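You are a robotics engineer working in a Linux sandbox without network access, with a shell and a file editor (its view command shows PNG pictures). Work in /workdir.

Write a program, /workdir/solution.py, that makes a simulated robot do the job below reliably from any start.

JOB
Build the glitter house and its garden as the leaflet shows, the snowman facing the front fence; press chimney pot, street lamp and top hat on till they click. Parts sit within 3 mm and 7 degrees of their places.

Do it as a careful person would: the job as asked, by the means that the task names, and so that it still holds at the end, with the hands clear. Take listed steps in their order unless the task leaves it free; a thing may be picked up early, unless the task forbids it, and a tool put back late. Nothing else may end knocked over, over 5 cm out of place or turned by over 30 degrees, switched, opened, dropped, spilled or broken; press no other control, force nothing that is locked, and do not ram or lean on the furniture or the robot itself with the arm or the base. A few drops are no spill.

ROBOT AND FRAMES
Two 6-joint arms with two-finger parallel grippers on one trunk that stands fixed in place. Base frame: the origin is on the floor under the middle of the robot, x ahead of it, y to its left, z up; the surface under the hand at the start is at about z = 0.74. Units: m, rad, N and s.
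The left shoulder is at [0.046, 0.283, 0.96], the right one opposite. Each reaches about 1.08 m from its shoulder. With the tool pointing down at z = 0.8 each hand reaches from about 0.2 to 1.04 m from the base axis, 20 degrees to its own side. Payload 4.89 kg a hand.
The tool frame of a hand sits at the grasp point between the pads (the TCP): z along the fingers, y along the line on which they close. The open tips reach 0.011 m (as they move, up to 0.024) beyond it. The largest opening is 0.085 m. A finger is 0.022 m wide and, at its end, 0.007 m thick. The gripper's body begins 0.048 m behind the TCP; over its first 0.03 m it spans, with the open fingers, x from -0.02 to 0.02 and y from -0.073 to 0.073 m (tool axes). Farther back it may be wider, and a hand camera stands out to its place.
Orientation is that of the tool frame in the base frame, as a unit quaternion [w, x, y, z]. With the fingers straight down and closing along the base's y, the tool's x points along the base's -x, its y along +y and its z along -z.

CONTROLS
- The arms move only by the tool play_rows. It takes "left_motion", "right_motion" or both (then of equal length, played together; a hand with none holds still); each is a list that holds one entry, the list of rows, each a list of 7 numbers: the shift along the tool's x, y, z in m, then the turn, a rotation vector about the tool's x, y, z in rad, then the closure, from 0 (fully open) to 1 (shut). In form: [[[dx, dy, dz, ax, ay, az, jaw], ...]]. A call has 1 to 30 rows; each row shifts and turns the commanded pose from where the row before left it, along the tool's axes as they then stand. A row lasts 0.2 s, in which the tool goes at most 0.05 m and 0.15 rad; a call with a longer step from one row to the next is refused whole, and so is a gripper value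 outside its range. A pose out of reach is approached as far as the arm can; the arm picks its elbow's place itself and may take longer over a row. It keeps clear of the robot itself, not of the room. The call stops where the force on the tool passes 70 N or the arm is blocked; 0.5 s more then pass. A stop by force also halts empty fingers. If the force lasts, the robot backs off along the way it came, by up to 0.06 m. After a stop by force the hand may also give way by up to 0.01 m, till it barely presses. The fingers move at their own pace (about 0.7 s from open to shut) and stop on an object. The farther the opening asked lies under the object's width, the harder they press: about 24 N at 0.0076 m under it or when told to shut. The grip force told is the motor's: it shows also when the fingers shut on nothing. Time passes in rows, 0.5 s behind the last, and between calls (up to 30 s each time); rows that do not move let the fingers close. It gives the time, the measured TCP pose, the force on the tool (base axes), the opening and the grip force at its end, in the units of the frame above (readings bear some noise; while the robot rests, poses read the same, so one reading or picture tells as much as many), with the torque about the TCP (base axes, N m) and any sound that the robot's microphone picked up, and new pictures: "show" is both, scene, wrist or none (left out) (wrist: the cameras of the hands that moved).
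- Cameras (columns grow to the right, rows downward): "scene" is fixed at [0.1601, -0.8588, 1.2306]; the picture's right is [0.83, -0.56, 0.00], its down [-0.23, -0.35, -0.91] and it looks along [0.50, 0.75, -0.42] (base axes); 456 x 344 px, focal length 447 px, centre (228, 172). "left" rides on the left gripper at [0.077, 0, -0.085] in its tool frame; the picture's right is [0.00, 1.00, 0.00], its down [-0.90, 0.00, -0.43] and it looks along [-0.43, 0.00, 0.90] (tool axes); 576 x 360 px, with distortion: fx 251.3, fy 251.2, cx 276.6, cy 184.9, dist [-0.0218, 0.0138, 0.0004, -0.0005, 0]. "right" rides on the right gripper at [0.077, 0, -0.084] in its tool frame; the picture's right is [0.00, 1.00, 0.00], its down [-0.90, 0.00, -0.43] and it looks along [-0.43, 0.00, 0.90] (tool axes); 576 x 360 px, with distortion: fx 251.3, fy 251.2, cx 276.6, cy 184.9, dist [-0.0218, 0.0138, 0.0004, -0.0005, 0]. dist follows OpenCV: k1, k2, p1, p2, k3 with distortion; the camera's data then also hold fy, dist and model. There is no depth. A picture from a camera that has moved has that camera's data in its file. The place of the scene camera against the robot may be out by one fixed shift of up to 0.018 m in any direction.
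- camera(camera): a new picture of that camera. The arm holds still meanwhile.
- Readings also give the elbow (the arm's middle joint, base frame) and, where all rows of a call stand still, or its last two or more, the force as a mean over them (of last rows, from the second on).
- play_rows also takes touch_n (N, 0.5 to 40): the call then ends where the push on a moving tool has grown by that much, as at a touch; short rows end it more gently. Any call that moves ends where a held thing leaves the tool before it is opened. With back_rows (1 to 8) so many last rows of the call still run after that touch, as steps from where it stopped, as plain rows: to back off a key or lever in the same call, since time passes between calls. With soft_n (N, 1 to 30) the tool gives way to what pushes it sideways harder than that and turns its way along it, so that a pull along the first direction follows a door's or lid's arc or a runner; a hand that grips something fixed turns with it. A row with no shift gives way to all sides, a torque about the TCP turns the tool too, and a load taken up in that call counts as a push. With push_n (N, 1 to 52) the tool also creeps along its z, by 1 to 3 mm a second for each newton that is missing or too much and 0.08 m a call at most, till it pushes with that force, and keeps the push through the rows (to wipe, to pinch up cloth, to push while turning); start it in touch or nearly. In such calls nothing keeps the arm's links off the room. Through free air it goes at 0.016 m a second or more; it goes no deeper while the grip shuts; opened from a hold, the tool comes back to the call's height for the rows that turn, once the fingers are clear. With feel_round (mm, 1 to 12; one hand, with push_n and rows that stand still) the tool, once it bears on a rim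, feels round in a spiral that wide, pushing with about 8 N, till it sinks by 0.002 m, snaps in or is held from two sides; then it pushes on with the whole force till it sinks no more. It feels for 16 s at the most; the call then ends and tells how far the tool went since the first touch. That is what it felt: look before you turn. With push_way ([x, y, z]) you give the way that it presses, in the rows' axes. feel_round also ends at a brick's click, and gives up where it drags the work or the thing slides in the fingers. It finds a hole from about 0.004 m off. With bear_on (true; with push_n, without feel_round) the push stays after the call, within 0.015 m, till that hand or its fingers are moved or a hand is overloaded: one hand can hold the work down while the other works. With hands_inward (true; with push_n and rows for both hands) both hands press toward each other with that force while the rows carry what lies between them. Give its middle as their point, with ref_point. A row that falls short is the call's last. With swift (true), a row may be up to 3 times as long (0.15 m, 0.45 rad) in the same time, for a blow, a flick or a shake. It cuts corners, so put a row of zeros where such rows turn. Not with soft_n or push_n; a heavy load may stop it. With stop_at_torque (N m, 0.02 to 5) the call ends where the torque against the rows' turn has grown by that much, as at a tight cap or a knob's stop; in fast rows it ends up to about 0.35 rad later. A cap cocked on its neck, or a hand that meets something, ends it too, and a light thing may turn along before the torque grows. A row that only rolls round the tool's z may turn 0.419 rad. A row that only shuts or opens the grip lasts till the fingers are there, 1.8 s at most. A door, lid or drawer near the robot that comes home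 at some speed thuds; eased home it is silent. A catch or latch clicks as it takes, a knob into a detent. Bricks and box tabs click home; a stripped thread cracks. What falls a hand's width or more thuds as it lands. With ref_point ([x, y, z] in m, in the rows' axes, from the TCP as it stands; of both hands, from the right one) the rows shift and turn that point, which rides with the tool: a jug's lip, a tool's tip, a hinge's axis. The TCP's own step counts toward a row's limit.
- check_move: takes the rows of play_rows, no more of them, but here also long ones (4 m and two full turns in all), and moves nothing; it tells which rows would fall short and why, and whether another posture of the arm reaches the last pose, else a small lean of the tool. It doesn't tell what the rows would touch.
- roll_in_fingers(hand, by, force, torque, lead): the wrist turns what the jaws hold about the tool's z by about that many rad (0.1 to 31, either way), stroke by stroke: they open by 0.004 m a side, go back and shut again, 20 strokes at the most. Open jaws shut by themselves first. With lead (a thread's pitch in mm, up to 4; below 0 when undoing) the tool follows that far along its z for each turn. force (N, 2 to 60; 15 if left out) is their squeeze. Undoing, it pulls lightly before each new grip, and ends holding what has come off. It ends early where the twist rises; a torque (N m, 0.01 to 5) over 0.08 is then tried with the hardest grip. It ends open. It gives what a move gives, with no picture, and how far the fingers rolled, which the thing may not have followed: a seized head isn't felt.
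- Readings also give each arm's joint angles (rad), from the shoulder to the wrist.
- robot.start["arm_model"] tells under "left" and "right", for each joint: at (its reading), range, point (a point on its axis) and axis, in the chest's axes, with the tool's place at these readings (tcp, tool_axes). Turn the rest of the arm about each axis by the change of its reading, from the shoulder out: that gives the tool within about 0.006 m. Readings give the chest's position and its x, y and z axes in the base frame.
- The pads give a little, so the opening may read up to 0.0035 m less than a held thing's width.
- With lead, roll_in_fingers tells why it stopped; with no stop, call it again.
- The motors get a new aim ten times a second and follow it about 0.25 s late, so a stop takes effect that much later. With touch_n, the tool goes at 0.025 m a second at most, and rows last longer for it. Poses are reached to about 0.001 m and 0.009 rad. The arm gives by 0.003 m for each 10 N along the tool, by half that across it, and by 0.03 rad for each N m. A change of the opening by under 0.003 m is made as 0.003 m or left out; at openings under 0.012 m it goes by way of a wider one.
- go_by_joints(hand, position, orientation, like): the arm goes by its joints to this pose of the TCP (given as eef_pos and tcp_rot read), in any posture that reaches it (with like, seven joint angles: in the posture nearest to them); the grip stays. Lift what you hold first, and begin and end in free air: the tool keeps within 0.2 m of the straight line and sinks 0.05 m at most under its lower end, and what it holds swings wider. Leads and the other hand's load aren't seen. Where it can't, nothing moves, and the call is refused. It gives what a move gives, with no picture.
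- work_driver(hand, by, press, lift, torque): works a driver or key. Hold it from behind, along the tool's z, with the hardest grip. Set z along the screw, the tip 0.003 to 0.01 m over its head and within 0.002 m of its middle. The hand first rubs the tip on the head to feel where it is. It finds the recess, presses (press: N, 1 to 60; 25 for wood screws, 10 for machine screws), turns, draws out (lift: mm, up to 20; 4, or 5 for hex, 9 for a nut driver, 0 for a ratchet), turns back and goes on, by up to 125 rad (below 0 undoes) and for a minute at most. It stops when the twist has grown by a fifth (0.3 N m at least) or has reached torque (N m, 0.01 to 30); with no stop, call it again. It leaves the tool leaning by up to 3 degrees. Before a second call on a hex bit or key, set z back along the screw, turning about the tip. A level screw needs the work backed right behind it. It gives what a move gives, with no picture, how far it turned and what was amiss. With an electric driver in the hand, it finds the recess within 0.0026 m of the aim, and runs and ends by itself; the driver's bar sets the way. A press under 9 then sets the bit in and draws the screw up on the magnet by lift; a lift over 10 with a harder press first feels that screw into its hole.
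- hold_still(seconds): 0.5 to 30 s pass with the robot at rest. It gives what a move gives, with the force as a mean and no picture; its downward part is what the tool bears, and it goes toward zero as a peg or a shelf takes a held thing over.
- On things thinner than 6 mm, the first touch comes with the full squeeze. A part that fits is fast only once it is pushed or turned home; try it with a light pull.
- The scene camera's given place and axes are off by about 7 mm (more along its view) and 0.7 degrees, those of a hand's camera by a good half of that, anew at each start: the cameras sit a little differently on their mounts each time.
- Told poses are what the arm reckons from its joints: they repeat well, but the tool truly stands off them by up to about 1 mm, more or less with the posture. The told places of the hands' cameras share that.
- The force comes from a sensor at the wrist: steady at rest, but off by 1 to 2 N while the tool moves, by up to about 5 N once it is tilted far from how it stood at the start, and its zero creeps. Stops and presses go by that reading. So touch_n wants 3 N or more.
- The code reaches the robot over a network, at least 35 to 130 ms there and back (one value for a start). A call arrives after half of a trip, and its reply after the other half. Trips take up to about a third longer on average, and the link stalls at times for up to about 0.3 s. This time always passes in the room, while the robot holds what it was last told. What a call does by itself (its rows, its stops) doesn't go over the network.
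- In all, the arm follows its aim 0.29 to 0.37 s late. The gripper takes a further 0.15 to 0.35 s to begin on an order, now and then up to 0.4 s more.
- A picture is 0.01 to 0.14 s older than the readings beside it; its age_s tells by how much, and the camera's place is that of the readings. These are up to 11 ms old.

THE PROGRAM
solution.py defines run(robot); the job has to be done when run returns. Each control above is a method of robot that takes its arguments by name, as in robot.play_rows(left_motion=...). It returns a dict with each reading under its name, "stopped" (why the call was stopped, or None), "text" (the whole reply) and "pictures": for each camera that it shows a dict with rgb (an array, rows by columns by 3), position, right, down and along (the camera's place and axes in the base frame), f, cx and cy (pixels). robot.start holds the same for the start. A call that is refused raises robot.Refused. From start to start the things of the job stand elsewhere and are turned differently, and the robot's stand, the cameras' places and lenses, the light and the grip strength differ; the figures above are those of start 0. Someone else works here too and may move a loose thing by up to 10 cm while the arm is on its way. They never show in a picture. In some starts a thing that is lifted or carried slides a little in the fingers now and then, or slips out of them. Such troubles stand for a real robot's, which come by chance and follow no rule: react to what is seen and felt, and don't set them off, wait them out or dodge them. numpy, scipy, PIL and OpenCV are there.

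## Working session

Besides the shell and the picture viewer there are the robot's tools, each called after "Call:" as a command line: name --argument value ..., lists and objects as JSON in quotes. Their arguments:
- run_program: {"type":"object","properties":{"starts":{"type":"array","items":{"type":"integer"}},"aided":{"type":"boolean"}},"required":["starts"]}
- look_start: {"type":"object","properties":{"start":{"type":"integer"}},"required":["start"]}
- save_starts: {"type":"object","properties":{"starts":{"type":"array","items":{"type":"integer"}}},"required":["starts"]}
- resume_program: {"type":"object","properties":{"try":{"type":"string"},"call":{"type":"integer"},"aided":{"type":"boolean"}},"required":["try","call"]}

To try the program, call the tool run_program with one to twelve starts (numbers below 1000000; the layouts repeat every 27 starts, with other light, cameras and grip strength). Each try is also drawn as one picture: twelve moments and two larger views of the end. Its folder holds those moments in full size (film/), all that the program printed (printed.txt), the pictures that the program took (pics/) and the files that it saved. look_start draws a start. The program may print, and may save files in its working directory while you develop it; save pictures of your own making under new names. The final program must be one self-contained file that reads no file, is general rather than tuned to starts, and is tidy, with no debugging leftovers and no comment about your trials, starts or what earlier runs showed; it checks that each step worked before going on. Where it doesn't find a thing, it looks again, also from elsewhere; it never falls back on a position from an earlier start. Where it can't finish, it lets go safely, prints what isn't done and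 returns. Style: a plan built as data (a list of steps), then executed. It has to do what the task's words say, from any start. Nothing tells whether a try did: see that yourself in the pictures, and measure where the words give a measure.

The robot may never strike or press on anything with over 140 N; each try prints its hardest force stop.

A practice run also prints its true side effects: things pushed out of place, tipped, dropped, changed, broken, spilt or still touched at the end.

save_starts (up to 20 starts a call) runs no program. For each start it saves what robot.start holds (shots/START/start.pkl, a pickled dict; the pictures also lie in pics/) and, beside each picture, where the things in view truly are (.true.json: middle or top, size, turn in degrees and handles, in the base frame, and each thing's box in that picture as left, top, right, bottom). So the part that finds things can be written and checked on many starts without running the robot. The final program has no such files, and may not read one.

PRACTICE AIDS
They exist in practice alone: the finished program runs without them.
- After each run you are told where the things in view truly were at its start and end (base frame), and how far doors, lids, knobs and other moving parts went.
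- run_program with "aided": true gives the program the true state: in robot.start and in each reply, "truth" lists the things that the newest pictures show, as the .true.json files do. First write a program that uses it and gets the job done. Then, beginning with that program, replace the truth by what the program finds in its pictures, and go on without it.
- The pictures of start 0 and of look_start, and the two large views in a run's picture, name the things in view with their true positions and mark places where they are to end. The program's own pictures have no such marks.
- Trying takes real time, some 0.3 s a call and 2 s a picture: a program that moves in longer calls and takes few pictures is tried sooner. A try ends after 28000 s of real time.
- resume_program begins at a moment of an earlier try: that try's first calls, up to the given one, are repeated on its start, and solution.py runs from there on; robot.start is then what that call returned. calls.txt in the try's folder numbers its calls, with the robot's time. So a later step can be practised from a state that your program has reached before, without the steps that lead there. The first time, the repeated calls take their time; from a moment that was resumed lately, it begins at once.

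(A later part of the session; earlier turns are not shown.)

```bash
cd /workdir; cp -r src bak/src_033; dev/build.sh dev/trace.py; cat dev/trace.py; cat src/00_head.py src/05_solid.py src/10_kit.py
```

```text
import pickle, json, builtins, time, traceback
np.set_printoptions(suppress=True, linewidth=200, precision=1)
_out=open('log.txt','w'); _S=dict(n=0,calls=0,truth=[],t=0,b=None,t0=time.time())
def say(*a): builtins.print('[%d %.0f %.0f]'%(_S['calls'],_S['t'],time.time()-_S['t0']),*a,file=_out,flush=True)
def print(*a): say('PRINT',*a); builtins.print(*a)
NAMES={'side wall':'side wall','back gable':'back gable','door gable':'door gable','garden gate':'gate','picket fence':'fence','small glitter tree':'small tree','tall glitter tree':'tall tree','battery tea light':'tea light','glitter roof':'roof','snowman':'snowman','chimney pot':'chimney pot','street lamp':'street lamp','top hat':'top hat'}
def _things(rep):
    tr=rep.get('truth'); return (tr['things'] if isinstance(tr,dict) else tr) or []
class Spy:
    def __init__(s,robot): s.r=robot; s.start=robot.start; s.Refused=robot.Refused; _S['start']=robot.start
    def __getattr__(s,k):
        def call(**a):
            rep=getattr(s.r,k)(**a); _S['calls']+=1; _S['t']=rep.get('time',_S['t']); _S['rep']=rep
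            if k=='camera': _S['truth']=_things(rep)
            if rep.get('heard'): say('  heard',rep['heard'])
            st=rep.get('stopped')
            if st and 'as much as was asked' not in st: say('  stopped',st[:150])
            if k=='play_rows' and ('short' in rep['text'] or 'reach' in rep['text']): say('  text',[l[:200] for l in rep['text'].split('\n') if 'short' in l])
            return rep
        return call
def vs(kind,frame):
    h=_S['b'].hand; f=inverse(h.base)@frame; c=middle_of(kind,f); ts=[t for t in _S['truth'] if NAMES.get(t['name'])==kind]
    if not ts: return '-'
    t=min(ts,key=lambda t:np.linalg.norm(c-t['centre'])); n=max(KINDS[kind].turns,1)
    return 'err %s tilt %.1f/%.1f'%((c-t['centre'])*1000,tilt_of(f)/DEG,t['tilt'])+(' yaw %.1f'%(wrapped((heading(f)-(t['yaw']+90)*DEG)*n)/n/DEG) if KINDS[kind].turns else '')
def short(f): return '%s t%.0f y%.0f'%(f[:3,3]*1000,tilt_of(f)/DEG,heading(f)/DEG)
def wrap(owner,name,after=None,before=None):
    old=getattr(owner,name) if not isinstance(owner,dict) else owner[name]
    def new(*a,**k):
        if before: before(*a,**k)
        r=old(*a,**k)
        if after: after(r,*a,**k)
        return r
    if isinstance(owner,dict): owner[name]=new
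    else: setattr(owner,name,new)
def keep(v,h):
    b=_S['b']; _S['n']+=1; v.no=_S['n']
    pickle.dump(dict(rgb=(v.rgb*255).round().astype(np.uint8),position=v.told[:3,3],right=v.told[:3,0],down=v.told[:3,1],along=v.told[:3,2],f=v.focal[0],fy=v.focal[1],cx=v.centre[0],cy=v.centre[1],dist=v.dist,error=v.camera.error,white=v.camera.white,tool=v.tool,gap=v.gap,other=dict(base=h.base,side=h.side,where=dict(b.where),truth=_S['truth'],done=set(b.done),call=_S['calls'])),open('v%03d.pkl'%v.no,'wb'))
wrap(Hand,'view',keep)
wrap(Builder,'__init__',lambda r,b,rob:_S.update(b=b))
wrap(globals(),'calibrate',lambda r,*a:say('cal share %.2f'%r[1],short(r[0]),a[0][0].camera.error[:3]*1000))
wrap(Bench,'search',lambda r,b,views,step,*a:views and say('search v%d'%views[0].no,step.name,'%.2f'%r,short(b.where[step.name]) if step.name in b.where else None))
wrap(Bench,'contradicts',lambda r,b,views,name:r and say('CONTRADICTS v%d'%views[0].no,name))
_sc={}
wrap(Bench,'look_closely',lambda r,b,step,*a:say('close v%d'%(_S['n']-1),step.name,*(['NONE'] if not r else ['%.2f'%r,short(b.where[step.name]),vs(step.kind,b.where[step.name])])))
wrap(globals(),'seen_in_hand',lambda r,s,kind,f:say('inhand v%d'%s.view.no,kind,'%.2f'%r.score,'moved',(middle_of(kind,r.frame)-middle_of(kind,f))*1000,'| prior',vs(kind,f),'| fit',vs(kind,r.frame)) or pickle.dump((kind,f),open('h%03d.pkl'%s.view.no,'wb')))
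wrap(Builder,'pick',lambda r,b,step,m,rel:say('picked gap %.1f f %.0f'%(b.hand.gap*1000,_S['rep'][b.hand.side+'_gripper_force'])),lambda b,step,m,rel:say('move %.1f take %.1f lean %.0f open %.0f leave %.1f lean %.0f open %.0f'%(m.cost,m.take.cost,angle_between(m.take.tool[:3,2],-UP)/DEG,m.take.opening*1000,m.leave.cost,angle_between(m.leave.tool[:3,2],-UP)/DEG,m.leave.opening*1000),'to',short(m.leave.tool@m.held)))
wrap(Builder,'enter',lambda r,b,*a:_S.update(seat=None),lambda b,holds,stop:(len(holds)>1 and say('  TWO',(inverse(holds[0])@holds[1])[:3,3]*1000),_S.update(seat=stop.frame@inverse(holds[0]),seat2=stop.frame@inverse(holds[0]))))
wrap(Hand,'feel_to',lambda r,h,goal,*a,**k:(r or _S.get('seat') is not None) and say('  touch' if r else '  free',(h.now-(goal if _S.get('seat') is None else _S['seat']))[:3,3]*1000,h.force))
wrap(Hand,'push',lambda r,h,f,**k:say('  push',f,*k,(h.now-_S['seat2'])[:3,3]*1000,h.force))
wrap(Hand,'reach_down',lambda r,h,w:say('  down',(h.now-_S['rd'])[:3,3]*1000),lambda h,w:_S.update(rd=h.now))
wrap(Builder,'nudge',lambda r,b,*a:say('NUDGE',r,short(b.hand.now)))
wrap(Hand,'confirms',lambda r,h,t:r or say('  BARRED',short(t),_S['rep']['text'][:150]))
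wrap(Builder,'refit',lambda r,b,s,step,f:len(s)>2 and say('inspect',step.name,'%.2f'%r.score,b.seated(step,r.frame),short(r.frame)))
wrap(Builder,'carry_out',None,lambda b,step:(say('== STEP',step.name),pickle.dump(dict(where=b.where,done=b.done,clicked=b.clicked,side=b.hand.side,hands={s:(h.base,h.camera.error,h.camera.white,h.aim,h.jaw) for s,h in b.hands.items()},call=_S['calls'],start={k:_S['start'][k] for k in ('arm_model','chest position','chest axes')}),open('state_%s.pkl'%step.name.replace(' ','_'),'wb'))))
_mv=Hand.move
def _move(h,goal,*a,**k):
    try: _mv(h,goal,*a,**k)
    except Trouble: say('  MOVEFAIL',(h.now-goal)[:3,3]*1000,apart(h.now,goal)[1]/DEG,h.force,short(goal)); raise
Hand.move=_move
_run=run
def run(robot):
    try: _run(Spy(robot))
    except Exception: say(traceback.format_exc()); builtins.print('CRASH',traceback.format_exc()[-300:])
    import resource; say('END',resource.getrusage(0).ru_maxrss//1024,'MB')
"""Builds the glitter house and its garden, step by step as the leaflet shows.

Lengths are in metres, apart from the tables that describe the kit and the hand, which are in
millimetres. A pose is a 4 x 4 matrix. The kit frame lies near the middle of the base plate's top,
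with x toward the back of the garden and z up. Once a hand has seen the plate, it works in that frame.
"""
import contextlib
import functools
import itertools
import math
from collections import namedtuple

import cv2
import numpy as np
from scipy.ndimage import map_coordinates
from scipy.optimize import least_squares
from scipy.spatial import ConvexHull
from scipy.spatial.transform import Rotation

MM = 0.001
DEG = math.pi / 180
UP = np.array([0.0, 0.0, 1.0])
DOWN = np.diag([-1.0, 1.0, -1.0])


class Trouble(Exception):
    """Something did not work as planned; the step may be tried again."""


# ---------------------------------------------------------------------------- geometry

def unit(v):
    v = np.asarray(v, float)
    return v / np.maximum(np.linalg.norm(v, axis=-1, keepdims=True), 1e-12)


def turn(vector):
    return cv2.Rodrigues(np.asarray(vector, float))[0]


def turn_vector(matrix):
    return Rotation.from_matrix(matrix).as_rotvec()


def yawed(angle):
    return turn([0, 0, angle])


def pitched(angle):
    return turn([0, angle, 0])


def pose(place=(0, 0, 0), axes=np.eye(3)):
    result = np.eye(4)
    result[:3, :3], result[:3, 3] = axes, place
    return result


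def inverse(p):
    return pose(-p[:3, :3].T @ p[:3, 3], p[:3, :3].T)


def carry(p, points):
    return np.asarray(points, float) @ p[:3, :3].T + p[:3, 3]


def carry_all(poses, points):
    poses = np.asarray(poses)
    return points @ poses[:, :3, :3].transpose(0, 2, 1) + poses[:, None, :3, 3]


def shifted(p, by):
    return pose(p[:3, 3] + by, p[:3, :3])


def raised(p, by):
    return shifted(p, UP * by)


def nudged(p, change):
    """The pose shifted and turned by six numbers in its own axes."""
    return p @ pose(change[:3], turn(change[3:6]))


def spun_about(p, point, vector):
    """The pose turned about a point by a rotation vector."""
    spin = turn(vector)
    return pose(point - spin @ point, spin) @ p


def heading(p):
    return math.atan2(p[1, 0], p[0, 0])


def wrapped(angle):
    return (angle + math.pi) % (2 * math.pi) - math.pi


def angle_between(a, b):
    return math.acos(np.clip(unit(a) @ unit(b), -1, 1))


def apart(a, b):
    """The distance and the angle between two poses."""
    change = inverse(a) @ b
    return np.linalg.norm(change[:3, 3]), math.acos(np.clip((np.trace(change) - 2) / 2, -1, 1))


def swing(a, b):
    """The rotation vector of the shortest turn that brings direction a to b."""
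    return unit(np.cross(a, b)) * angle_between(a, b)


# ---------------------------------------------------------------------------- solids

class Piece:
    """A convex solid of one colour, made from corners given in millimetres."""

    def __init__(self, corners, colour=None):
        corners = np.asarray(corners, float) * MM
        hull = ConvexHull(corners)
        self.corners, self.colour = corners[hull.vertices], colour
        self.planes = hull.equations[np.unique(hull.equations.round(6), axis=0, return_index=True)[1]]
        self.faces = corners[hull.simplices]

    def distance(self, points):
        """About how far the points lie outside; negative inside."""
        return (points @ self.planes[:, :3].T + self.planes[:, 3]).max(1)

    def hit(self, origin, rays):
        """How many ray lengths away each ray enters the piece; infinite for a miss."""
        height = self.planes[:, :3] @ origin + self.planes[:, 3]
        slope = rays @ self.planes[:, :3].T
        slope[slope == 0] = 1e-12
        at = -height / slope
        enter = np.where(slope < 0, at, 0).max(1)
        leave = np.where(slope > 0, at, np.inf).min(1)
        return np.where(enter < leave, enter, np.inf)

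    def skin(self, spacing):
        """Points all over the surface."""
        points = [self.corners]
        for a, b, c in self.faces:
            count = math.ceil(2 * max(map(np.linalg.norm, (b - a, c - a, c - b))) / spacing)
            i, j = np.triu_indices(count + 1)
            points.append(a + np.outer(i / count, b - a) + np.outer(1 - j / count, c - a))
        points = np.vstack(points[1:])
        thinned = np.unique(np.round(points / spacing), axis=0, return_index=True)[1]
        return np.vstack([self.corners, points[thinned]])


def box(xs, ys, zs, colour=None):
    return Piece([(x, y, z) for x in xs for y in ys for z in zs], colour)


def slab(xs, outline, colour=None):
    """An outline in y and z, drawn out along x."""
    return Piece([(x, y, z) for x in xs for y, z in outline], colour)


def lathed(colour, *profile, at=(0, 0), sides=20):
    """A round piece from its (radius, height) pairs."""
    angles = np.linspace(0, 2 * math.pi, sides, endpoint=False)
    return Piece([(at[0] + r * math.cos(a), at[1] + r * math.sin(a), z)
                  for r, z in profile for a in angles], colour)


def first_hits(pieces, frame, origin, rays):
    """For each ray the index of the piece that it meets first (or -1), and how far away."""
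    local = inverse(frame)
    origin, rays = carry(local, origin), rays @ local[:3, :3].T
    depths = np.array([piece.hit(origin, rays) for piece in pieces])
    nearest = depths.min(0)
    return np.where(np.isfinite(nearest), depths.argmin(0), -1), nearest


class Body:
    """Pieces at a pose."""

    def __init__(self, pieces, frame):
        self.pieces, self.frame = pieces, frame
        corners = carry(frame, np.vstack([piece.corners for piece in pieces]))
        self.low, self.high = corners.min(0), corners.max(0)


def clearance(points, bodies, limit):
    """The least distance from the points to any of the bodies, up to a limit."""
    least, low, high = limit, points.min(0), points.max(0)
    for body in bodies:
        if np.all(low < body.high + least) and np.all(high > body.low - least):
            near = points[points[:, 2] < body.high[2] + least]
            near = near[np.all((near > body.low - least) & (near < body.high + least), 1)]
            if len(near):
                local = carry(inverse(body.frame), near)
                least = min(least, *(piece.distance(local).min() for piece in body.pieces))
        if least <= 0:
            break
    return least


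# ---------------------------------------------------------------------------- the kit (mm)

TABLE_HEIGHT = 0.74
PLATE_SPAN = ((-77, 93), (-140, 120))
TABLE, BOARD, RACK = -22, -13, -4

# The plate's slots (x, y, length along x, length along y) and holes (x, y, diameter).
OPENINGS = (
    (-28, -127, 36.5, 5.5), (-64, -83, 5.5, 36.5), (-64, -24, 5.5, 36.5), (-64, 30, 5.5, 26.5),
    (-64, 84, 5.5, 36.5), (40, -4.5, 30.5, 5.5), (40, 64.5, 30.5, 5.5), (10, 30, 5.5, 44.5),
    (70, 30, 5.5, 44.5), (64, -110, 10.5), (64, -50, 10.5), (-4, 96, 10.5), (-4, -76, 26.9),
    (40, 30, 38.8))
LAMP_PEG = (-28, -14)

# The slots of the rack beside the plate, in which the flat parts come: x, y and length along y.
RACK_OPENINGS = ((-65, 202, 26.5), (5, 202, 44.5), (75, 202, 44.5), (-65, 295, 36.5), (5, 295, 30.5),
                 (75, 295, 30.5), (-65, 380, 36.5), (5, 380, 36.5), (75, 380, 36.5))

# Places along the racks' edges, and the way (degrees) that points outward there.
LEDGES = ((-30, 420, 90), (40, 420, 90), (-85, 250, 180), (-85, 338, 180), (-85, 202, 180),
          (-30, 160, -90), (40, 160, -90), (-30, -318, 90), (40, -318, 90), (-30, -362, -90))


def fixed(*pieces):
    return [Body([piece], pose()) for piece in pieces]


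# What things can rest on: table, board, the two racks and the plate.
FLOORS = fixed(
    box((-146, 500), (-1100, 700), (TABLE - 30, TABLE)),
    box((-132, 101), (-438, 428), (TABLE, BOARD)),
    box((-85, 95), (-362, -318), (BOARD, RACK)),
    box((-85, 95), (160, 420), (BOARD, RACK)),
    box(*PLATE_SPAN, (BOARD, 0)))
WOOD, PLATE = FLOORS[1], FLOORS[-1]

# What stands round the work: leaflet, ink pad, pegs, the plate's brackets, stamps and paper racks.
FURNITURE = fixed(
    Piece([(x, y, z) for y in (-162, 262) for x, z in ((110, TABLE), (285, 240), (300, TABLE))]),
    box((138, 285), (355, 465), (TABLE, -8)),
    lathed(None, (3, 0), (3, 8), at=LAMP_PEG, sides=8),
    lathed(None, (3, BOARD), (3, BOARD + 8), at=(75, -405), sides=8),
    *(box(xs, ys, (BOARD, RACK)) for xs in ((-83, -55), (72, 100))
      for ys in ((-146, -117), (97, 126))),
    *(piece for y in (-240, -340) for piece in (
        box((138, 180), (y - 35, y + 35), (TABLE, 2)),
        lathed(None, (9, 0), (18, 45), (10, 62), at=(159, y), sides=8))),
    Piece([(x, y, z) for x, y in ((127, -442), (123, -517), (238, -524), (242, -448))
           for z in (TABLE, 17)]),
    box((126, 240), (-508, -455), (17, 96)),
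    box((128, 250), (-900, -565), (TABLE, 105)))
LEAFLET, INK_PAD = FURNITURE[:2]
FIXTURES = FLOORS + FURNITURE

MOUTHS = fixed(
    *(box((x - 3.5, x + 3.5), (y - 23, y + 23), (RACK - 1, RACK)) for x, y, _ in RACK_OPENINGS),
    *(box((x - size[0] / 2, x + size[0] / 2), (y - size[-1] / 2, y + size[-1] / 2), (-1, 0))
      for x, y, *size in OPENINGS))


def tree(colour, radii):
    """Tiers of 12 mm on a trunk, under a tip of snow."""
    tiers = [lathed(colour, (r - 0.4, z), (r - 0.4, z + 9.5), (upper, z + 12))
             for z, r, upper in zip(itertools.count(8.8, 12), radii, radii[1:] + (6.5,))]
    top = 8.8 + 12 * len(radii)
    return [lathed("wood", (4, 0), (5, 1), (5, 8.8)), *tiers,
            lathed("white", (6.5, top), (0.5, top + 11))]


def panel(colour, tab, *outlines):
    """Flat pieces, 5 mm thick, over a tab."""
    tab_outline = [(y * s, z) for s in (-1, 1) for y, z in
                   ((tab / 2 - 1.5, 0), (tab / 2, 1.5), (tab / 2, 9))]
    return [slab((-2.5, 2.5), outline, colour) for outline in (tab_outline, *outlines)]


def pointed(y, half, bottom, shoulder, top):
    return [(y - half, bottom), (y + half, bottom), (y - half, shoulder), (y + half, shoulder),
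            (y, top)]


def rail(half, bottom, top):
    return [(y, z) for y in (-half, half) for z in (bottom, top)]


def roof_side(side):
    return [slab((-43, 43), [(side * y, z) for y, z in outline], colour) for colour, outline in (
        ("red", ((47.5, 0), (50, 2.2), (13.5, 38), (11.3, 35.8))),
        ("white", ((13.5, 38), (11.3, 35.8), (0, 47), (0, 51.3))))]


SHAPES = {
    "tea light": [lathed("cream", (17.5, 0), (19, 1.5), (19, 21.7)),
                  lathed("ivory", (19, 21.7), (19, 22)), lathed("ivory", (17.5, -0.1), (17.5, 1)),
                  lathed("amber", (2, 22), (3.7, 26.5), (3, 32), (0.4, 39), sides=10)],
    "side wall": panel("mint", 30, rail(27, 9, 58)),
    "door gable": [*panel("pink", 44, pointed(0, 37, 9, 60, 97)),
                   slab((-2.6, 2.6), rail(10, 9, 35) + rail(7.5, 39, 40) + rail(3, 42, 43), "crimson")],
    "back gable": panel("pink", 44, pointed(0, 37, 9, 60, 97)),
    "roof": [*roof_side(-1), *roof_side(1), box((-11, 11), (-11, 11), (42, 70.5), "white"),
             lathed("wood", (3, 70), (3, 76.5), (1.8, 78), sides=10)],
    "chimney pot": [lathed("clay", (7.5, 0), (7.5, 13.5)), lathed("clay", (8.3, 13.5), (8.3, 16)),
                    lathed("black", (4.7, 15), (4.7, 16.1)), lathed("umber", (3.6, -0.1), (3.6, 1))],
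    "tall tree": tree("purple", (18.5, 15.5, 12, 9)),
    "small tree": tree("green", (16.5, 13, 9)),
    "snowman": [lathed("white", (12, 0), (13, 1), (13, 29), (11, 32)),
                lathed("blue", (11.8, 32), (11.8, 36)),
                lathed("white", (10.7, 36), (10.7, 48), (7.5, 51)),
                lathed("wood", (3, 51), (3, 57.5), (1.8, 59), sides=10),
                Piece([(-19, 0, 42), (-9, -2, 42), (-9, 2, 42), (-9, 0, 40), (-9, 0, 44)], "clay")],
    "street lamp": [lathed("black", (8, 0), (8, 12)), lathed("black", (6, 12), (6, 47)),
                    lathed("yellow", (6, 47), (8.5, 50), (8.5, 64)),
                    lathed("black", (9.5, 64), (9.5, 65), (2, 70)),
                    lathed("black", (1.8, 70), (1.8, 74), sides=8)],
    "top hat": [lathed("black", (12, 0), (12, 1.5)), lathed("red", (8.3, 1.5), (8.3, 5.3)),
                lathed("black", (8, 5.3), (8, 16))],
    "gate": panel("red", 26, rail(23, 9, 13), rail(23, 24, 28),
                  *(pointed(y, 4, 9, top - 4, top)
                    for y, top in ((-19, 41), (-6.3, 46), (6.3, 46), (19, 41)))),
    "fence": panel("pale", 36, rail(28, 9, 13), rail(28, 24, 28),
                   *(pointed(y, 4, 9, 34.3, 38.5) for y in (-24, -12, 0, 12, 24))),
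}

# The snowman's buttons and eyes.
COALS = np.array([(-13.1, 0, 14), (-13.1, 0, 19), (-13.1, 0, 24),
                  (-9.9, -4.4, 45.3), (-9.9, 4.4, 45.3)]) * MM

# key, radius: the colour that gives a part away, and the size of that patch; tilts: how the part
# rests on a level top (upright, lying, upside down); turns: how many ways round it looks and fits
# the same (0 for a round part); squeeze: how far under its width the jaws are told to close.
Kind = namedtuple("Kind", "key radius tilts turns squeeze")
KINDS = {
    "roof": Kind("red", 35, (0, 90), 2, 10),
    "tall tree": Kind("purple", 16, (0, 106), 0, 7),
    "small tree": Kind("green", 14, (0, 108), 0, 7),
    "snowman": Kind("blue", 10, (0, 90), 1, 7),
    "street lamp": Kind("yellow", 8, (0, 89), 0, 12),
    "tea light": Kind("ivory", 18, (0, 90, 139), 0, 3.6),
    "chimney pot": Kind("clay", 8, (0, 90, 180), 0, 11),
    "top hat": Kind("black", 9, (0, 105, 180), 0, 11),
    "door gable": Kind("pink", 30, (0, 90), 2, 7),
    "back gable": Kind("pink", 30, (0, 90), 2, 7),
    "side wall": Kind("mint", 24, (0, 90), 2, 7),
    "gate": Kind("red", 18, (0, 90), 2, 7),
    "fence": Kind("pale", 18, (0, 90), 2, 7),
}

# Where the pads may grip, best first: the width there, the ways (degrees) in which the jaws may
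# stand, and the half breadth, bottom and top of the patch that they touch. By its ends, a round
# part is gripped along its axis.
FACES, EDGES, ENDS = (90, 270), (0, 180), (90, -90)
HOLDS = {
    "roof": [(22, (90,), 10, 53, 70), (22, (0,), 10, 53, 70)],
    "tall tree": [(37, (0,), 0, 10, 20)],
    "small tree": [(33, (0,), 0, 10, 20)],
    "snowman": [(26, range(0, 360, 20), 0, 2, 29)],
    "street lamp": [(12, (0,), 0, 13, 46), (16, (0,), 0, 0, 12), (74, ENDS, 2, -2, 2)],
    "tea light": [(38, (0,), 0, 2, 21)],
    "chimney pot": [(15, (0,), 0, 0, 16), (16, ENDS, 4, -4, 4)],
    "top hat": [(16, (0,), 0, 2, 16), (16, ENDS, 4, -4, 4)],
    "door gable": [(5, FACES, 18, 40, 78), (74, EDGES, 2, 12, 58)],
    "back gable": [(5, FACES, 18, 40, 78), (74, EDGES, 2, 12, 58)],
    "side wall": [(5, FACES, 26, 25, 58), (54, EDGES, 2, 12, 58)],
    "gate": [(5, FACES, 22, 12, 38), (46, EDGES, 2, 10, 36)],
    "fence": [(5, FACES, 27, 12, 35), (56, EDGES, 2, 10, 35)],
}

PANELS = [kind for kind, holds in HOLDS.items() if holds[0][1] is FACES]
CORNERS = {kind: np.vstack([piece.corners for piece in pieces]) for kind, pieces in SHAPES.items()}
MIDDLES = {kind: UP * corners[:, 2].max() / 2 for kind, corners in CORNERS.items()}


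@functools.lru_cache(None)
def part_skin(kind):
    return np.vstack([piece.skin(5 * MM) for piece in SHAPES[kind]])


def middle_of(kind, frame):
    return carry(frame, MIDDLES[kind])


def displacement(kind, a, b):
    """How far apart the part's middle lies in two poses."""
    return np.linalg.norm(middle_of(kind, a) - middle_of(kind, b))


def tilt_of(frame):
    return angle_between(frame[:3, 2], UP)


def lowest(kind, frame):
    return carry(frame, CORNERS[kind])[:, 2].min()


def laid(kind, spot, axes):
    """The pose in which the part rests on a spot with these axes."""
    frame = pose(spot - axes @ MIDDLES[kind], axes)
    return raised(frame, spot[2] - lowest(kind, frame))


def rack_slots(kind):
    """The poses in which a flat part can stand in the rack; none for other parts."""
    tab = np.ptp(SHAPES[kind][0].corners[:, 1])
    return [pose(np.array([x, y, BOARD]) * MM) for x, y, length in RACK_OPENINGS
            if kind in PANELS and length * MM > tab]


def racked(kind, frame):
    return any(displacement(kind, slot, frame) < 5 * MM for slot in rack_slots(kind))


def ledge_poses(kind):
    """A flat part lying on a rack with its top end over the edge, where fingers get a deep hold."""
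    borne = min(1.3 * MIDDLES[kind][2], 47 * MM)
    return [pose(np.array([x, y, RACK + 2.5]) * MM, yawed(way * DEG) @ pitched(90 * DEG))
            @ pose(-UP * borne) for x, y, way in LEDGES]


def equivalents(kind, frame):
    """The poses in which the part looks and fits the same as in this one."""
    count = 1 if "gable" in kind and tilt_of(frame) < 20 * DEG else KINDS[kind].turns or 24
    if not KINDS[kind].turns and 20 * DEG < tilt_of(frame) < 160 * DEG:
        frame = frame @ pose(axes=yawed(math.atan2(frame[2, 1], frame[2, 0])))
    return np.array([frame @ pose(axes=yawed(2 * math.pi * i / count)) for i in range(count)])
```

```bash
cd /workdir; cat src/15_gripper.py src/20_view.py src/30_plate.py src/65_steps.py
```

```text
# ---------------------------------------------------------------------------- the gripper (mm)

FULL_GAP = 85.3 * MM
PAD_HALF = 11 * MM

# Palm, camera, the box opposite it, body and wrist, each with the spacing of its test points.
HOUSING = (
    (box((-20, 20), (-30, 30), (-96, -48)), 8),
    (Piece([(x, y, z) for y in (-17, 17)
            for x, z in ((91, -79), (102, -100), (75, -114), (36, -128), (36, -114), (64, -91))]), 6),
    (box((-57, -30), (-20, 20), (-122, -79)), 6),
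    (lathed(None, (34, -88), (43, -98), (43, -160), sides=12), 10),
    (lathed(None, (55, -160), (65, -300), sides=10), 18))


def tip_reach(gap):
    """How far the fingertips stand beyond the tool's origin at this opening."""
    lean = math.asin(gap / MM / 114.3 - 0.103)
    return (57.15 * math.cos(lean) - 32.8) * MM


@functools.lru_cache(None)
def fingers(opening):
    """Pads, their backs and the links in the tool frame, for an opening in whole millimetres."""
    half, tip = opening / 2, tip_reach(opening * MM) / MM
    pad, elbow = (half, half + 7), (10, 64 + 0.17 * opening)
    layers = (
        ((9, pad, tip), (11, pad, tip - 2), (11, pad, tip - 38)),
        ((8, (half + 7, half + 11), tip - 6), (8, (half + 7, half + 14), tip - 12),
         (8, (half + 7, half + 16), tip - 38)),
        ((14, (half + 2, half + 16), tip - 37), (20, (half + 2, half + 27), tip - 45),
         (20, elbow, -66), (20, elbow, -100)))
    return [Piece([(s * x, side * y, z) for x, ys, z in part for y in ys for s in (-1, 1)])
            for part in layers for side in (-1, 1)]


@functools.lru_cache(None)
def hand_skin(opening):
    """Test points all over the hand and wrist, in the tool frame."""
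    spaced = [*zip(fingers(opening), (4, 4, 4, 4, 7, 7)), *HOUSING]
    points = np.vstack([piece.skin(spacing * MM) for piece, spacing in spaced])
    return points[np.all([piece.distance(points) > -MM for piece, _ in spaced], 0)]


def whole_mm(length):
    return round(length / MM)


# ---------------------------------------------------------------------------- pictures

class Camera:
    """What has been learnt about one camera: its mounting error and its colour cast."""

    def __init__(self):
        self.error = np.zeros(6)
        self.white = None


class View:
    """One picture with its geometry, and the pose and opening of the hand that took it."""

    def __init__(self, picture, camera, base, tool, gap):
        self.camera, self.tool, self.gap = camera, tool, gap
        self.rgb = np.asarray(picture["rgb"], np.float32) / 255
        self.soft = cv2.GaussianBlur(self.rgb, (0, 0), 0.7)
        u, _, vt = np.linalg.svd(np.array([picture[k] for k in ("right", "down", "along")]).T)
        self.told = base @ pose(picture["position"], u @ vt)
        self.focal = np.array([picture["f"], picture.get("fy", picture["f"])])
        self.centre = np.array([picture["cx"], picture["cy"]])
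        self.dist = np.array(picture.get("dist", [0] * 5), float)
        self.size = np.array(self.rgb.shape[1::-1])
        self.cache = {}

    @property
    def eye(self):
        return nudged(self.told, self.camera.error)

    def project(self, points, eye=None):
        local = carry(inverse(self.eye if eye is None else eye), points)
        depth = np.maximum(local[..., 2], 1e-3)
        x, y = np.clip(local[..., 0] / depth, -3, 3), np.clip(local[..., 1] / depth, -3, 3)
        k1, k2, p1, p2, k3 = self.dist
        r = x * x + y * y
        gain = 1 + r * (k1 + r * (k2 + r * k3))
        bent = np.stack([x * gain + 2 * p1 * x * y + p2 * (r + 2 * x * x),
                         y * gain + 2 * p2 * x * y + p1 * (r + 2 * y * y)], -1)
        return bent * self.focal + self.centre

    def rays(self, pixels):
        flat = ((np.asarray(pixels, float) - self.centre) / self.focal).reshape(-1, 1, 2)
        flat = cv2.undistortPoints(flat, np.eye(3), self.dist).reshape(-1, 2)
        return np.c_[flat, np.ones(len(flat))] @ self.eye[:3, :3].T

    def shows(self, pixels, margin=2):
        return np.all((pixels > margin) & (pixels < self.size - 1 - margin), -1)

    def sample(self, image, pixels, smooth=False):
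        """The image's values at an array of pixels, given as rows by columns by 2."""
        return cv2.remap(image, np.asarray(pixels, np.float32), None,
                         cv2.INTER_CUBIC if smooth else cv2.INTER_LINEAR,
                         borderMode=cv2.BORDER_REPLICATE)


def flat_grid(frame, xs, ys, z=0.0):
    x, y = np.meshgrid(xs, ys, indexing="ij")
    return carry(frame, np.stack([x, y, np.full_like(x, z)], -1))


def peak_offsets(response, steps, best):
    """Where along the steps each row's best peak lies, how high it is, and whether it is inside."""
    inner = np.clip(best, 1, len(steps) - 2)
    a, b, c = (response[np.arange(len(best)), inner + k] for k in (-1, 0, 1))
    fine = np.clip(0.5 * (a - c) / np.minimum(a - 2 * b + c, -1e-9), -1, 1)
    return steps[inner] + fine * (steps[1] - steps[0]), b, best == inner


def image_normals(view, points, tangents, outward):
    """Pixels of points on an outline, and the outline's outward normals in the picture."""
    pixels = view.project(points)
    along = unit(view.project(points + tangents * 1e-4) - pixels)
    normals = np.c_[along[:, 1], -along[:, 0]]
    side = np.sum((view.project(points + outward * 1e-4) - pixels) * normals, 1)
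    return pixels, normals * np.sign(side)[:, None]


# ---------------------------------------------------------------------------- the base plate

def plate_rims():
    """Points along the plate's edges and round its slots and holes, with normals toward its top."""
    points, normals = [], []
    whole = (*np.mean(PLATE_SPAN, 1), *np.ptp(PLATE_SPAN, axis=1))
    for facing, (x, y, *size) in [(-1, whole), *((1, opening) for opening in OPENINGS)]:
        if len(size) == 1:
            angles = np.linspace(0, 2 * math.pi, 12 + int(size[0] / 2), endpoint=False)
            ways = np.c_[np.cos(angles), np.sin(angles)]
            points += list([x, y] + ways * size[0] / 2)
            normals += list(ways)
            continue
        for axis, sign in itertools.product((0, 1), (-1, 1)):
            way, across, length = sign * np.eye(2)[axis], np.eye(2)[1 - axis], size[1 - axis]
            spots = np.linspace(-0.4, 0.4, 8 + int(length / 15)) if length > 10 else (-0.1, 0.1)
            points += [[x, y] + way * size[axis] / 2 + across * t * length for t in spots]
            normals += [way * facing] * len(spots)
    pad = np.zeros((len(points), 1))
    return np.hstack([points, pad]) * MM, np.hstack([normals, pad])


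RIM_POINTS, RIM_NORMALS = plate_rims()


def plate_pattern(cell):
    """The plate as seen from above, 1 for its top and 0 for its openings, and where that begins."""
    x, y = np.meshgrid(*(np.arange(low + 4, high - 3, cell / MM) for low, high in PLATE_SPAN),
                       indexing="ij")
    pattern = np.ones(x.shape, np.float32)
    for cx, cy, *size in OPENINGS:
        if len(size) == 1:
            pattern[np.hypot(x - cx, y - cy) < size[0] / 2] = 0
        else:
            pattern[(abs(x - cx) < size[0] / 2) & (abs(y - cy) < size[1] / 2)] = 0
    return cv2.GaussianBlur(pattern, (0, 0), 3 * MM / cell), np.array([x[0, 0], y[0, 0]]) * MM


def match_plate(view, around, reach, yaws):
    """The best match of the plate's pattern near a pose: its score and the kit frame."""
    cell = 2 * MM
    pattern, corner = plate_pattern(cell)
    steps = np.arange(-reach, reach, cell)
    best = (-1.0, around)
    for yaw in yaws:
        frame = around @ pose(axes=yawed(yaw))
        pixels = view.project(flat_grid(frame, steps, steps))
        flat = view.sample(view.rgb.min(2), pixels) * view.shows(pixels)
        flat = cv2.GaussianBlur(flat, (0, 0), 2.5 * MM / cell)
        flat[::2, ::2] += 0.03  # keeps blank areas from matching
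        score = cv2.matchTemplate(flat, pattern, cv2.TM_CCOEFF_NORMED)
        spot = np.unravel_index(score.argmax(), score.shape)
        if score[spot] > best[0]:
            best = (float(score[spot]), frame @ pose([*(steps[list(spot)] - corner), 0]))
    return best


def rim_edges(view, kit, bare, reach):
    """Finds the bare rims in a picture: their kit points, their pixels and the normals there."""
    axes = kit[:3, :3].T
    pixels, normals = image_normals(view, carry(kit, RIM_POINTS), np.cross(UP, RIM_NORMALS) @ axes,
                                    RIM_NORMALS @ axes)
    steps = np.arange(-reach, reach + 0.01, 0.25)
    light = cv2.GaussianBlur(view.rgb.min(2) ** 2.2, (0, 0), 0.6)
    lines = pixels[:, None] + normals[:, None] * steps[:, None]
    values = map_coordinates(light, [lines[..., 1], lines[..., 0]], order=3, mode="nearest")
    slope = np.gradient(values, axis=1)
    offset, strength, inner = peak_offsets(slope, steps, slope.argmax(1))
    good = bare & inner & (strength > np.maximum(0.03 * values.max(1), 0.004)) & view.shows(pixels, 6)
    return RIM_POINTS[good], (pixels + normals * offset[:, None])[good], normals[good]


def rim_misses(view, kit, edges, eye):
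    points, pixels, normals = edges
    return np.sum((view.project(carry(kit, points), eye) - pixels) * normals, 1)


def level_nudged(kit, change):
    return nudged(kit, [change[0], change[1], change[2], 0, 0, change[3]])


def calibrate(views, kit, bare, doubt):
    """Solves for the kit frame and, as far as it is in doubt (0 to 1), for the mounting error of
    the camera. For each view, bare tells which rim points nothing covers.

    Returns the kit frame and the share of the rims that the solution explains.
    """
    camera, known = views[0].camera, views[0].camera.error
    spread = np.r_[doubt * np.array([4 * MM, 4 * MM, 12 * MM, *[0.8 * DEG] * 3]),
                   np.full(3, 50 * MM), 0.3, np.full(3 * len(views), 0.3 * MM)]
    state = np.zeros(len(spread))

    def misses(scaled, edges):
        x = scaled * spread
        found = [rim_misses(view, level_nudged(kit, x[6:10]), seen,
                            shifted(nudged(view.told, known + x[:6]), slack))
                 for view, seen, slack in zip(views, edges, x[10:].reshape(-1, 3))]
        return np.concatenate(found)

    for reach in (14, 12, 9, 6, 4, 2.5, 2):
        edges = [rim_edges(view, level_nudged(kit, (state * spread)[6:10]), rims, reach)
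                 for view, rims in zip(views, bare)]
        loose = np.r_[np.ones(10), np.full(len(state) - 10, 1 if reach < 5 else 5)]
        state = least_squares(
            lambda s: np.r_[softened(misses(s, edges), reach / 6), s * loose * reach / 6],
            state, max_nfev=12).x
        camera.error = known + (state * spread)[:6]
    solved = level_nudged(kit, (state * spread)[6:10])
    seen = sum(view.shows(view.project(carry(solved, RIM_POINTS[rims])), 6).sum()
               for view, rims in zip(views, bare))
    return solved, np.sum(abs(misses(state, edges)) < 0.6) / max(seen, 20)


def softened(misses, scale):
    """Residuals whose squares grow only slowly beyond the scale."""
    return np.sign(misses) * scale * np.sqrt(np.log1p((misses / scale) ** 2))


def plate_white(views, kit):
    """The colour in which the camera shows the white plate."""
    spots = flat_grid(kit, np.linspace(-0.07, 0.07, 20), np.linspace(-0.11, 0.11, 30))
    seen = [view.sample(view.rgb, pixels)[view.shows(pixels) & (pixels[..., 1] < view.centre[1])]
            for view in views for pixels in [view.project(spots)]]
    return np.median(np.vstack(seen), 0)


# ---------------------------------------------------------------------------- the leaflet's steps

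# How a part goes into its place: how deep (mm), its own shifts (mm) and turns (degrees) at which to try
# for the way in, whether to feel round for it, whether it clicks, and how far (mm) from its place
# it may then be seen. A part that is only laid down may be let go with some height (mm) to spare.
Fit = namedtuple("Fit", "depth probes feels clicks slack spare", defaults=(0,))
ROUND_ABOUT = sorted(((1.7 * (i + j / 2), 1.47 * j, 0) for i in range(-3, 4) for j in range(-3, 4)),
                     key=lambda p: (round(math.hypot(p[0] / 1.5, p[1]), 1), math.atan2(*p[:2])))
SLOT = Fit(9, ((0, 0, 0), (1.5, 1.5, 0), (-1.5, -1.5, 0)), True, False, 4.5)
PEG = Fit(8, tuple(ROUND_ABOUT[:19]), False, True, 4.5)
TO_AND_FRO = ((0, 0, 0), *((side * x, 0, spin) for x, spin in (
    (0.9, 0), (1.8, 0), (0.5, 0.9), (0.5, -0.9), (1.4, 0.9), (1.4, -0.9), (2.8, 0)) for side in (1, -1)))
RIDGE = Fit(8, TO_AND_FRO, False, False, 3)
REST = Fit(4, ((0, 0, 0),), False, False, 0, 2.5)

# The part's foot goes to place (mm) and yaw (degrees) on the plate, or on another part. It comes
# down aside of that (mm) where it has to get past something.
Step = namedtuple("Step", "name kind side fit place yaw on aside", defaults=(0, None, (0, 0)))
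PLAN = [
    Step("tea light", "tea light", "right", SLOT, (40, 30, -9)),
    Step("right wall", "side wall", "left", SLOT, (40, -4.5, -9), yaw=90),
    Step("left wall", "side wall", "left", SLOT, (40, 64.5, -9), yaw=90),
    Step("door gable", "door gable", "left", SLOT, (10, 30, -9), aside=(-4, 0)),
    Step("back gable", "back gable", "left", SLOT, (70, 30, -9), aside=(4, 0)),
    Step("roof", "roof", "right", RIDGE, (40, 30, 40.8)),
    Step("chimney pot", "chimney pot", "right", PEG, (0, 0, 70), on="roof"),
    Step("tall tree", "tall tree", "right", SLOT, (64, -50, -9)),
    Step("back tree", "small tree", "right", SLOT, (64, -110, -9)),
    Step("left tree", "small tree", "right", SLOT, (-4, 96, -9), aside=(-3, 5)),
    Step("street lamp", "street lamp", "right", PEG, (*LAMP_PEG, 0)),
    Step("snowman", "snowman", "right", SLOT, (-4, -76, -9)),
    Step("top hat", "top hat", "right", PEG, (0, 0, 51), on="snowman"),
    Step("gate", "gate", "left", SLOT, (-64, 30, -9)),
    Step("right fence", "fence", "left", SLOT, (-64, -83, -9)),
    Step("middle fence", "fence", "left", SLOT, (-64, -24, -9)),
    Step("left fence", "fence", "left", SLOT, (-64, 84, -9)),
    Step("side fence", "fence", "left", SLOT, (-28, -127, -9), yaw=90),
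]
STEPS = {step.name: step for step in PLAN}

# The work is inspected after each stage: before the roof hides the walls, and at the end.
STAGES = PLAN[:5], PLAN[5:]
```

```bash
cd /workdir; sed -n 1,280p src/70_build.py
```

```text
# ---------------------------------------------------------------------------- keeping track

# Views as (sideways shift, yaw, tilt), for the right hand; the left takes their mirror images.
CALIBRATION = ((0, -65, -10), (0, 0, -15), (0, 0, 22), (0, 85, 5))
SURVEY = ((0.04, -140, 15), (0.08, -12, 15), (-0.08, 12, 15), (-0.04, 140, 15))
INSPECTION = ((0, -130, 20), (-0.05, -70, 25), (0, 0, 25), (0.05, 70, 25), (0, 130, 20))
ZONES = (-0.28, 0.0, 0.28)
ASIDES = (0, 0, -45, -20, 15)

# Along x: the table's front edge, and where the clutter behind the board begins and ends.
FRONT, CLUTTER, REAR = -0.148, 0.16, 0.27
CERTAIN, SURE, LIKELY, DOUBTFUL = 0.6, 0.45, 0.3, 0.15


class Bench:
    """Knows where the parts are, by looking with whichever hand is at work."""

    def __init__(self, robot):
        self.hands = {side: Hand(robot, side) for side in ("left", "right")}
        self.hand = self.hands["left"]
        self.where, self.done, self.mislaid, self.refuted = {}, set(), set(), []

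    def parts(self, *without):
        return [Body(SHAPES[STEPS[name].kind], frame) for name, frame in self.where.items()
                if name not in without]

    def sights(self, views, without=None):
        bodies = FIXTURES + self.parts(without)
        return [Sight(view, bodies) for view in views]

    def haze(self):
        """The level up to which a part may stand that has not been found."""
        return max((2 * MIDDLES[step.kind][2] for step in PLAN if step.name not in self.where), default=-1)

    def use(self, side):
        if side != self.hand.side:
            self.hand.travel(self.hand.parking(), Relief(self.parts(), self.haze()))
            self.hand = self.hands[side]

    def look(self, tools):
        """A picture from each of the tool poses that can be reached, or from above it where
        there is no room."""
        hand, relief, views = self.hand, Relief(self.parts(), self.haze()), []
        for tool in tools:
            tool = raised(tool, relief.lift([tool], hand_skin(whole_mm(hand.gap))))
            with contextlib.suppress(Trouble):
                if hand.reaches(tool):
                    hand.travel(tool, relief)
                    views.append(hand.view())
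        return views

    def look_over(self, y, views, distance, spin=0):
        mirror = -self.hand.sign
        return self.look([viewing(np.array([-0.01, y + mirror * shift, 0]), mirror * (yaw + spin) * DEG,
                                  tilt * DEG, distance) for shift, yaw, tilt in views])

    def find_plate(self):
        """Parks both hands, finds the plate and has each hand take its bearings from it."""
        for hand in self.hands.values():
            hand.move(raised(hand.aim, max(0, hand.parking()[2, 3] - hand.aim[2, 3])))
            hand.move(hand.parking())
        for x, y in ((0.58, 0), (0.5, -0.2), (0.5, 0.2), (0.66, 0)):
            around = pose([x, y, TABLE_HEIGHT - TABLE * MM])
            self.hand.move(viewing(around[:3, 3], 0, 5 * DEG, 0.42))
            score, kit = match_plate(self.hand.view(), around, 0.36, np.arange(-30, 31, 3) * DEG)
            if score > 0.5:
                break
        else:
            raise Trouble("the base plate is nowhere to be seen")
        for hand in self.hands.values():
            hand.work_in(kit)
        for side in self.hands:
            self.use(side)
            self.take_bearings()
            self.take_stock(ZONES[0 if side == "right" else 2])

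    def sight_plate(self, spin, doubt):
        """Pictures of the plate, its pose in them, and the share of its rims that bear this out."""
        views = self.look_over(0, CALIBRATION, 0.23, spin)
        if not views:
            return views, pose(), 0
        matches = [match_plate(view, pose(), 0.2, np.arange(-6, 7, 2) * DEG) for view in views]
        kit = max([(0.5, pose()), *matches], key=lambda match: match[0])[1]
        vacant = Relief(self.parts()).depth(RIM_POINTS, 1) < 3 * MM
        bare = [vacant & sight.free(sight.view.project(RIM_POINTS), sight.distance(RIM_POINTS))
                for sight in self.sights(views)]
        return views, *calibrate(views, kit, bare, doubt)

    def take_bearings(self):
        for spin in (0, 20, -20):
            views, kit, share = self.sight_plate(spin, doubt=1)
            if share > 0.8:
                self.hand.camera.white = plate_white(views, kit)
                return self.hand.work_in(kit)
            self.hand.camera.error = np.zeros(6)
        raise Trouble(f"the {self.hand.side} camera cannot make out the plate's slots")

    def check_bearings(self):
        """Has both hands follow the plate if it has been pushed aside."""
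        _, kit, share = self.sight_plate(0, doubt=0)
        if share > 0.75 and abs(carry(kit, RIM_POINTS) - RIM_POINTS)[:, :2].max() > 1.5 * MM:
            for hand in self.hands.values():
                hand.work_in(raised(kit, -kit[2, 3]))

    def goal(self, step):
        place = pose(np.array(step.place) * MM, yawed(step.yaw * DEG))
        return pose(carry(self.where[step.on], place[:3, 3])) if step.on else place

    def seats(self, step):
        """The slots, holes and pegs that the part may be sitting in or on."""
        return rack_slots(step.kind) + ([self.goal(step)] if step.on in {None, *self.where} else [])

    def loose_steps(self):
        """This hand's remaining steps, those with the most telling parts first."""
        steps = [step for step in PLAN if step.side == self.hand.side and step.name not in self.done]
        return sorted(steps, key=lambda step: list(KINDS).index(step.kind))

    def contradicts(self, views, name):
        """Whether the pictures show the part's place without the part. Edge on, a flat part
        shows too little to tell."""
        kind, frame, steps = STEPS[name].kind, self.where[name], np.linspace(-3, 3, 5) * MM
        if kind in PANELS:
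            views = [view for view in views if abs(unit((view.eye - frame)[:3, 3]) @ frame[:3, 0]) > 0.2]
        shifts = np.array([(x, y, 0) for x in steps for y in steps])
        score, share = likeness(self.sights(views, name), kind, frame, shifts,
                                only="pale" if kind == "fence" else None)
        return share.mean() > 0.5 and score.max() < 0.22

    def lost_steps(self):
        return [step for step in self.loose_steps() if step.name not in self.where.keys() | self.mislaid]

    def take_stock(self, near, aside=0):
        """Checks that the loose parts are still where they were, and searches for any others,
        first near a y and with the views turned aside by some degrees. A weak match is taken only
        if no better one turns up. A part that is found nowhere is mislaid till its turn comes."""
        known = [step.name for step in self.loose_steps() if step.name in self.where]
        if known:
            middle = np.mean([self.where[name][1, 3] for name in known])
            views = self.look_over(middle, [(0, 0, 10)], 0.36)
            for name in known:
                if self.contradicts(views, name):
                    near = self.where.pop(name)[1, 3]
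        zones, weak = sorted(ZONES, key=lambda y: abs(y - near)), []
        for y, spin in (np.clip(near, -0.3, 0.3), 0), (zones[0], 30), (zones[1], 0), (zones[2], 0):
            if self.lost_steps():
                views = self.look_over(y, SURVEY, 0.33 - spin / 1000, spin + aside)
                weak += self.survey(views, ((FRONT, REAR if aside else CLUTTER), (y - 0.28, y + 0.26)))
        if self.lost_steps():
            self.refuted.clear()
        for kind, found in sorted(weak, key=lambda match: -match[1].score):
            for step in [step for step in self.lost_steps() if step.kind == kind][:1]:
                self.where[step.name] = found.frame
        self.mislaid |= {step.name for step in self.lost_steps()}

    def survey(self, views, stretch):
        """Searches the pictures for the lost parts, and has a close look where in doubt.
        Yields the matches that stay weak."""
        for _ in range(3):
            scores = [(step, self.search(views, step, stretch)) for step in self.lost_steps()]
            doubtful = [step for step, score in scores if score > DOUBTFUL and not self.sure(step, score)]
            for step in doubtful:
                if (score := self.look_closely(step)) and not self.sure(step, score):
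                    yield step.kind, Found(score, self.where[step.name])
                    self.refute(step)
            if not doubtful:
                return

    def sure(self, step, score):
        """Whether a match is good enough to end the search; among the clutter none is."""
        frame = self.where[step.name]
        return score > (LIKELY if racked(step.kind, frame) else SURE) and frame[0, 3] < CLUTTER

    def refute(self, step):
        """Forgets the part's place, and leaves that place out of the next search."""
        self.refuted.append((step.kind, middle_of(step.kind, self.where.pop(step.name))))

    def likeliest(self, step, found):
        """The best of the matches that have the part resting somewhere, clear of the others."""
        kind, relief = step.kind, Relief(self.parts(step.name))

        def plausible(frame):
            known_empty = any(np.linalg.norm(middle_of(kind, frame) - place) < 25 * MM
                              for other, place in self.refuted if other == kind)
            return relief.bears(kind, frame) and not (known_empty or overlaps(kind, frame, relief.parts))

        return best_of(one for one in found if one.score > 0 and plausible(one.frame))

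    def search(self, views, step, stretch):
        """Notes the likeliest place of the part in the pictures, and returns how likely it is."""
        sights, kind = self.sights(views), step.kind
        best = self.likeliest(step, (in_slot(sights, kind, seat) for seat in self.seats(step)))
        if best.score < (DOUBTFUL if kind == "fence" else SURE) or kind not in PANELS:
            spots = colour_spots(sights, kind, *stretch, 5)
            best = self.likeliest(step, [best, *recognise(sights, kind, spots)])
        if best.score > DOUBTFUL:
            self.where[step.name] = best.frame
        return best.score

    def refit(self, sights, step, found):
        """Finds a snowman's nose and a wall's tab, and takes a flat part to stand in a slot where
        it is near one."""
        kind = step.kind
        if kind == "snowman":
            return faced(sights, found.frame)
        if kind == "side wall":
            found = righted(sights, found)
        if kind not in PANELS or tilt_of(found.frame) > 30 * DEG:
            return found
        slotted = best_of(in_slot(sights, kind, seat) for seat in self.seats(step)
                          if displacement(kind, seat, found.frame) < 12 * MM)
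        return slotted if slotted.score > 0.75 * found.score else found

    def look_closely(self, step, expected=False):
        """Notes the part's pose from two close views. Returns how well they match it, or 0 if it
        is not about where it was.

        Unless it is expected in just that pose, all other ways of lying there are tried as well.
        """
        kind = step.kind
        for _ in range(3):
            guess = self.where[step.name]
            views = self.look(viewpoints(self.hand, kind, guess, self.parts(step.name), self.haze()))
            if not views:
                break
            sights = self.sights(views, step.name)
            found = self.likeliest(step, [settled(sights, kind, guess)])
            if found.score < SURE or not (expected or racked(kind, guess)):
                x, y, _ = centre = carry(guess, key_centre(kind))
                spots = colour_spots(sights, kind, (x - 0.05, x + 0.05), (y - 0.05, y + 0.05), 1)
                spots += [centre] * all(math.dist(spot[:2], (x, y)) > 12 * MM for spot in spots)
                found = self.likeliest(step, [found, *recognise(sights, kind, spots)])
            if found.score:
                found = self.refit(sights, step, found)
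            if found.score < (DOUBTFUL + 0.05 if expected else LIKELY):
                break
            self.where[step.name] = afloat(kind, found.frame)
            if displacement(kind, found.frame, guess) < 15 * MM:
                return found.score
        self.refute(step)
        return 0


# ---------------------------------------------------------------------------- building

TRIES = 14
HOVER = 30


class Builder(Bench):
    """Carries out the steps."""

    def __init__(self, robot):
        super().__init__(robot)
        self.clicked = set()

    def seated(self, step, frame, leeway=1.0):
        goal, turns = self.goal(step), KINDS[step.kind].turns
        miss = displacement(step.kind, frame, goal)
        twist = wrapped(turns * (heading(frame) - heading(goal))) / max(turns, 1)
        tilt = 20 if step.fit.clicks else 4 * leeway if step.kind in PANELS else 6
        return miss < step.fit.slack * MM and abs(twist) < 3.2 * DEG * leeway and tilt_of(frame) < tilt * DEG

    def carry_out(self, step):
        """Works at the step till the part is seen in its place."""
        self.use(step.side)
        just_put, detours, troubles, score = False, 0, 0, 0
        for attempt in range(TRIES):
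            try:
                if attempt % 4 == 3:
                    self.check_bearings()
                if troubles and step.on and not just_put:
                    self.redo(STEPS[step.on])
                if not just_put:
                    self.mislaid.discard(step.name)
                    self.take_stock(self.hand.now[1, 3], ASIDES[troubles % len(ASIDES)])
                if not (score := step.name in self.where and self.look_closely(step, just_put)):
                    raise Trouble("it is not where it was last seen")
                if not self.seated(step, self.where[step.name]):
```

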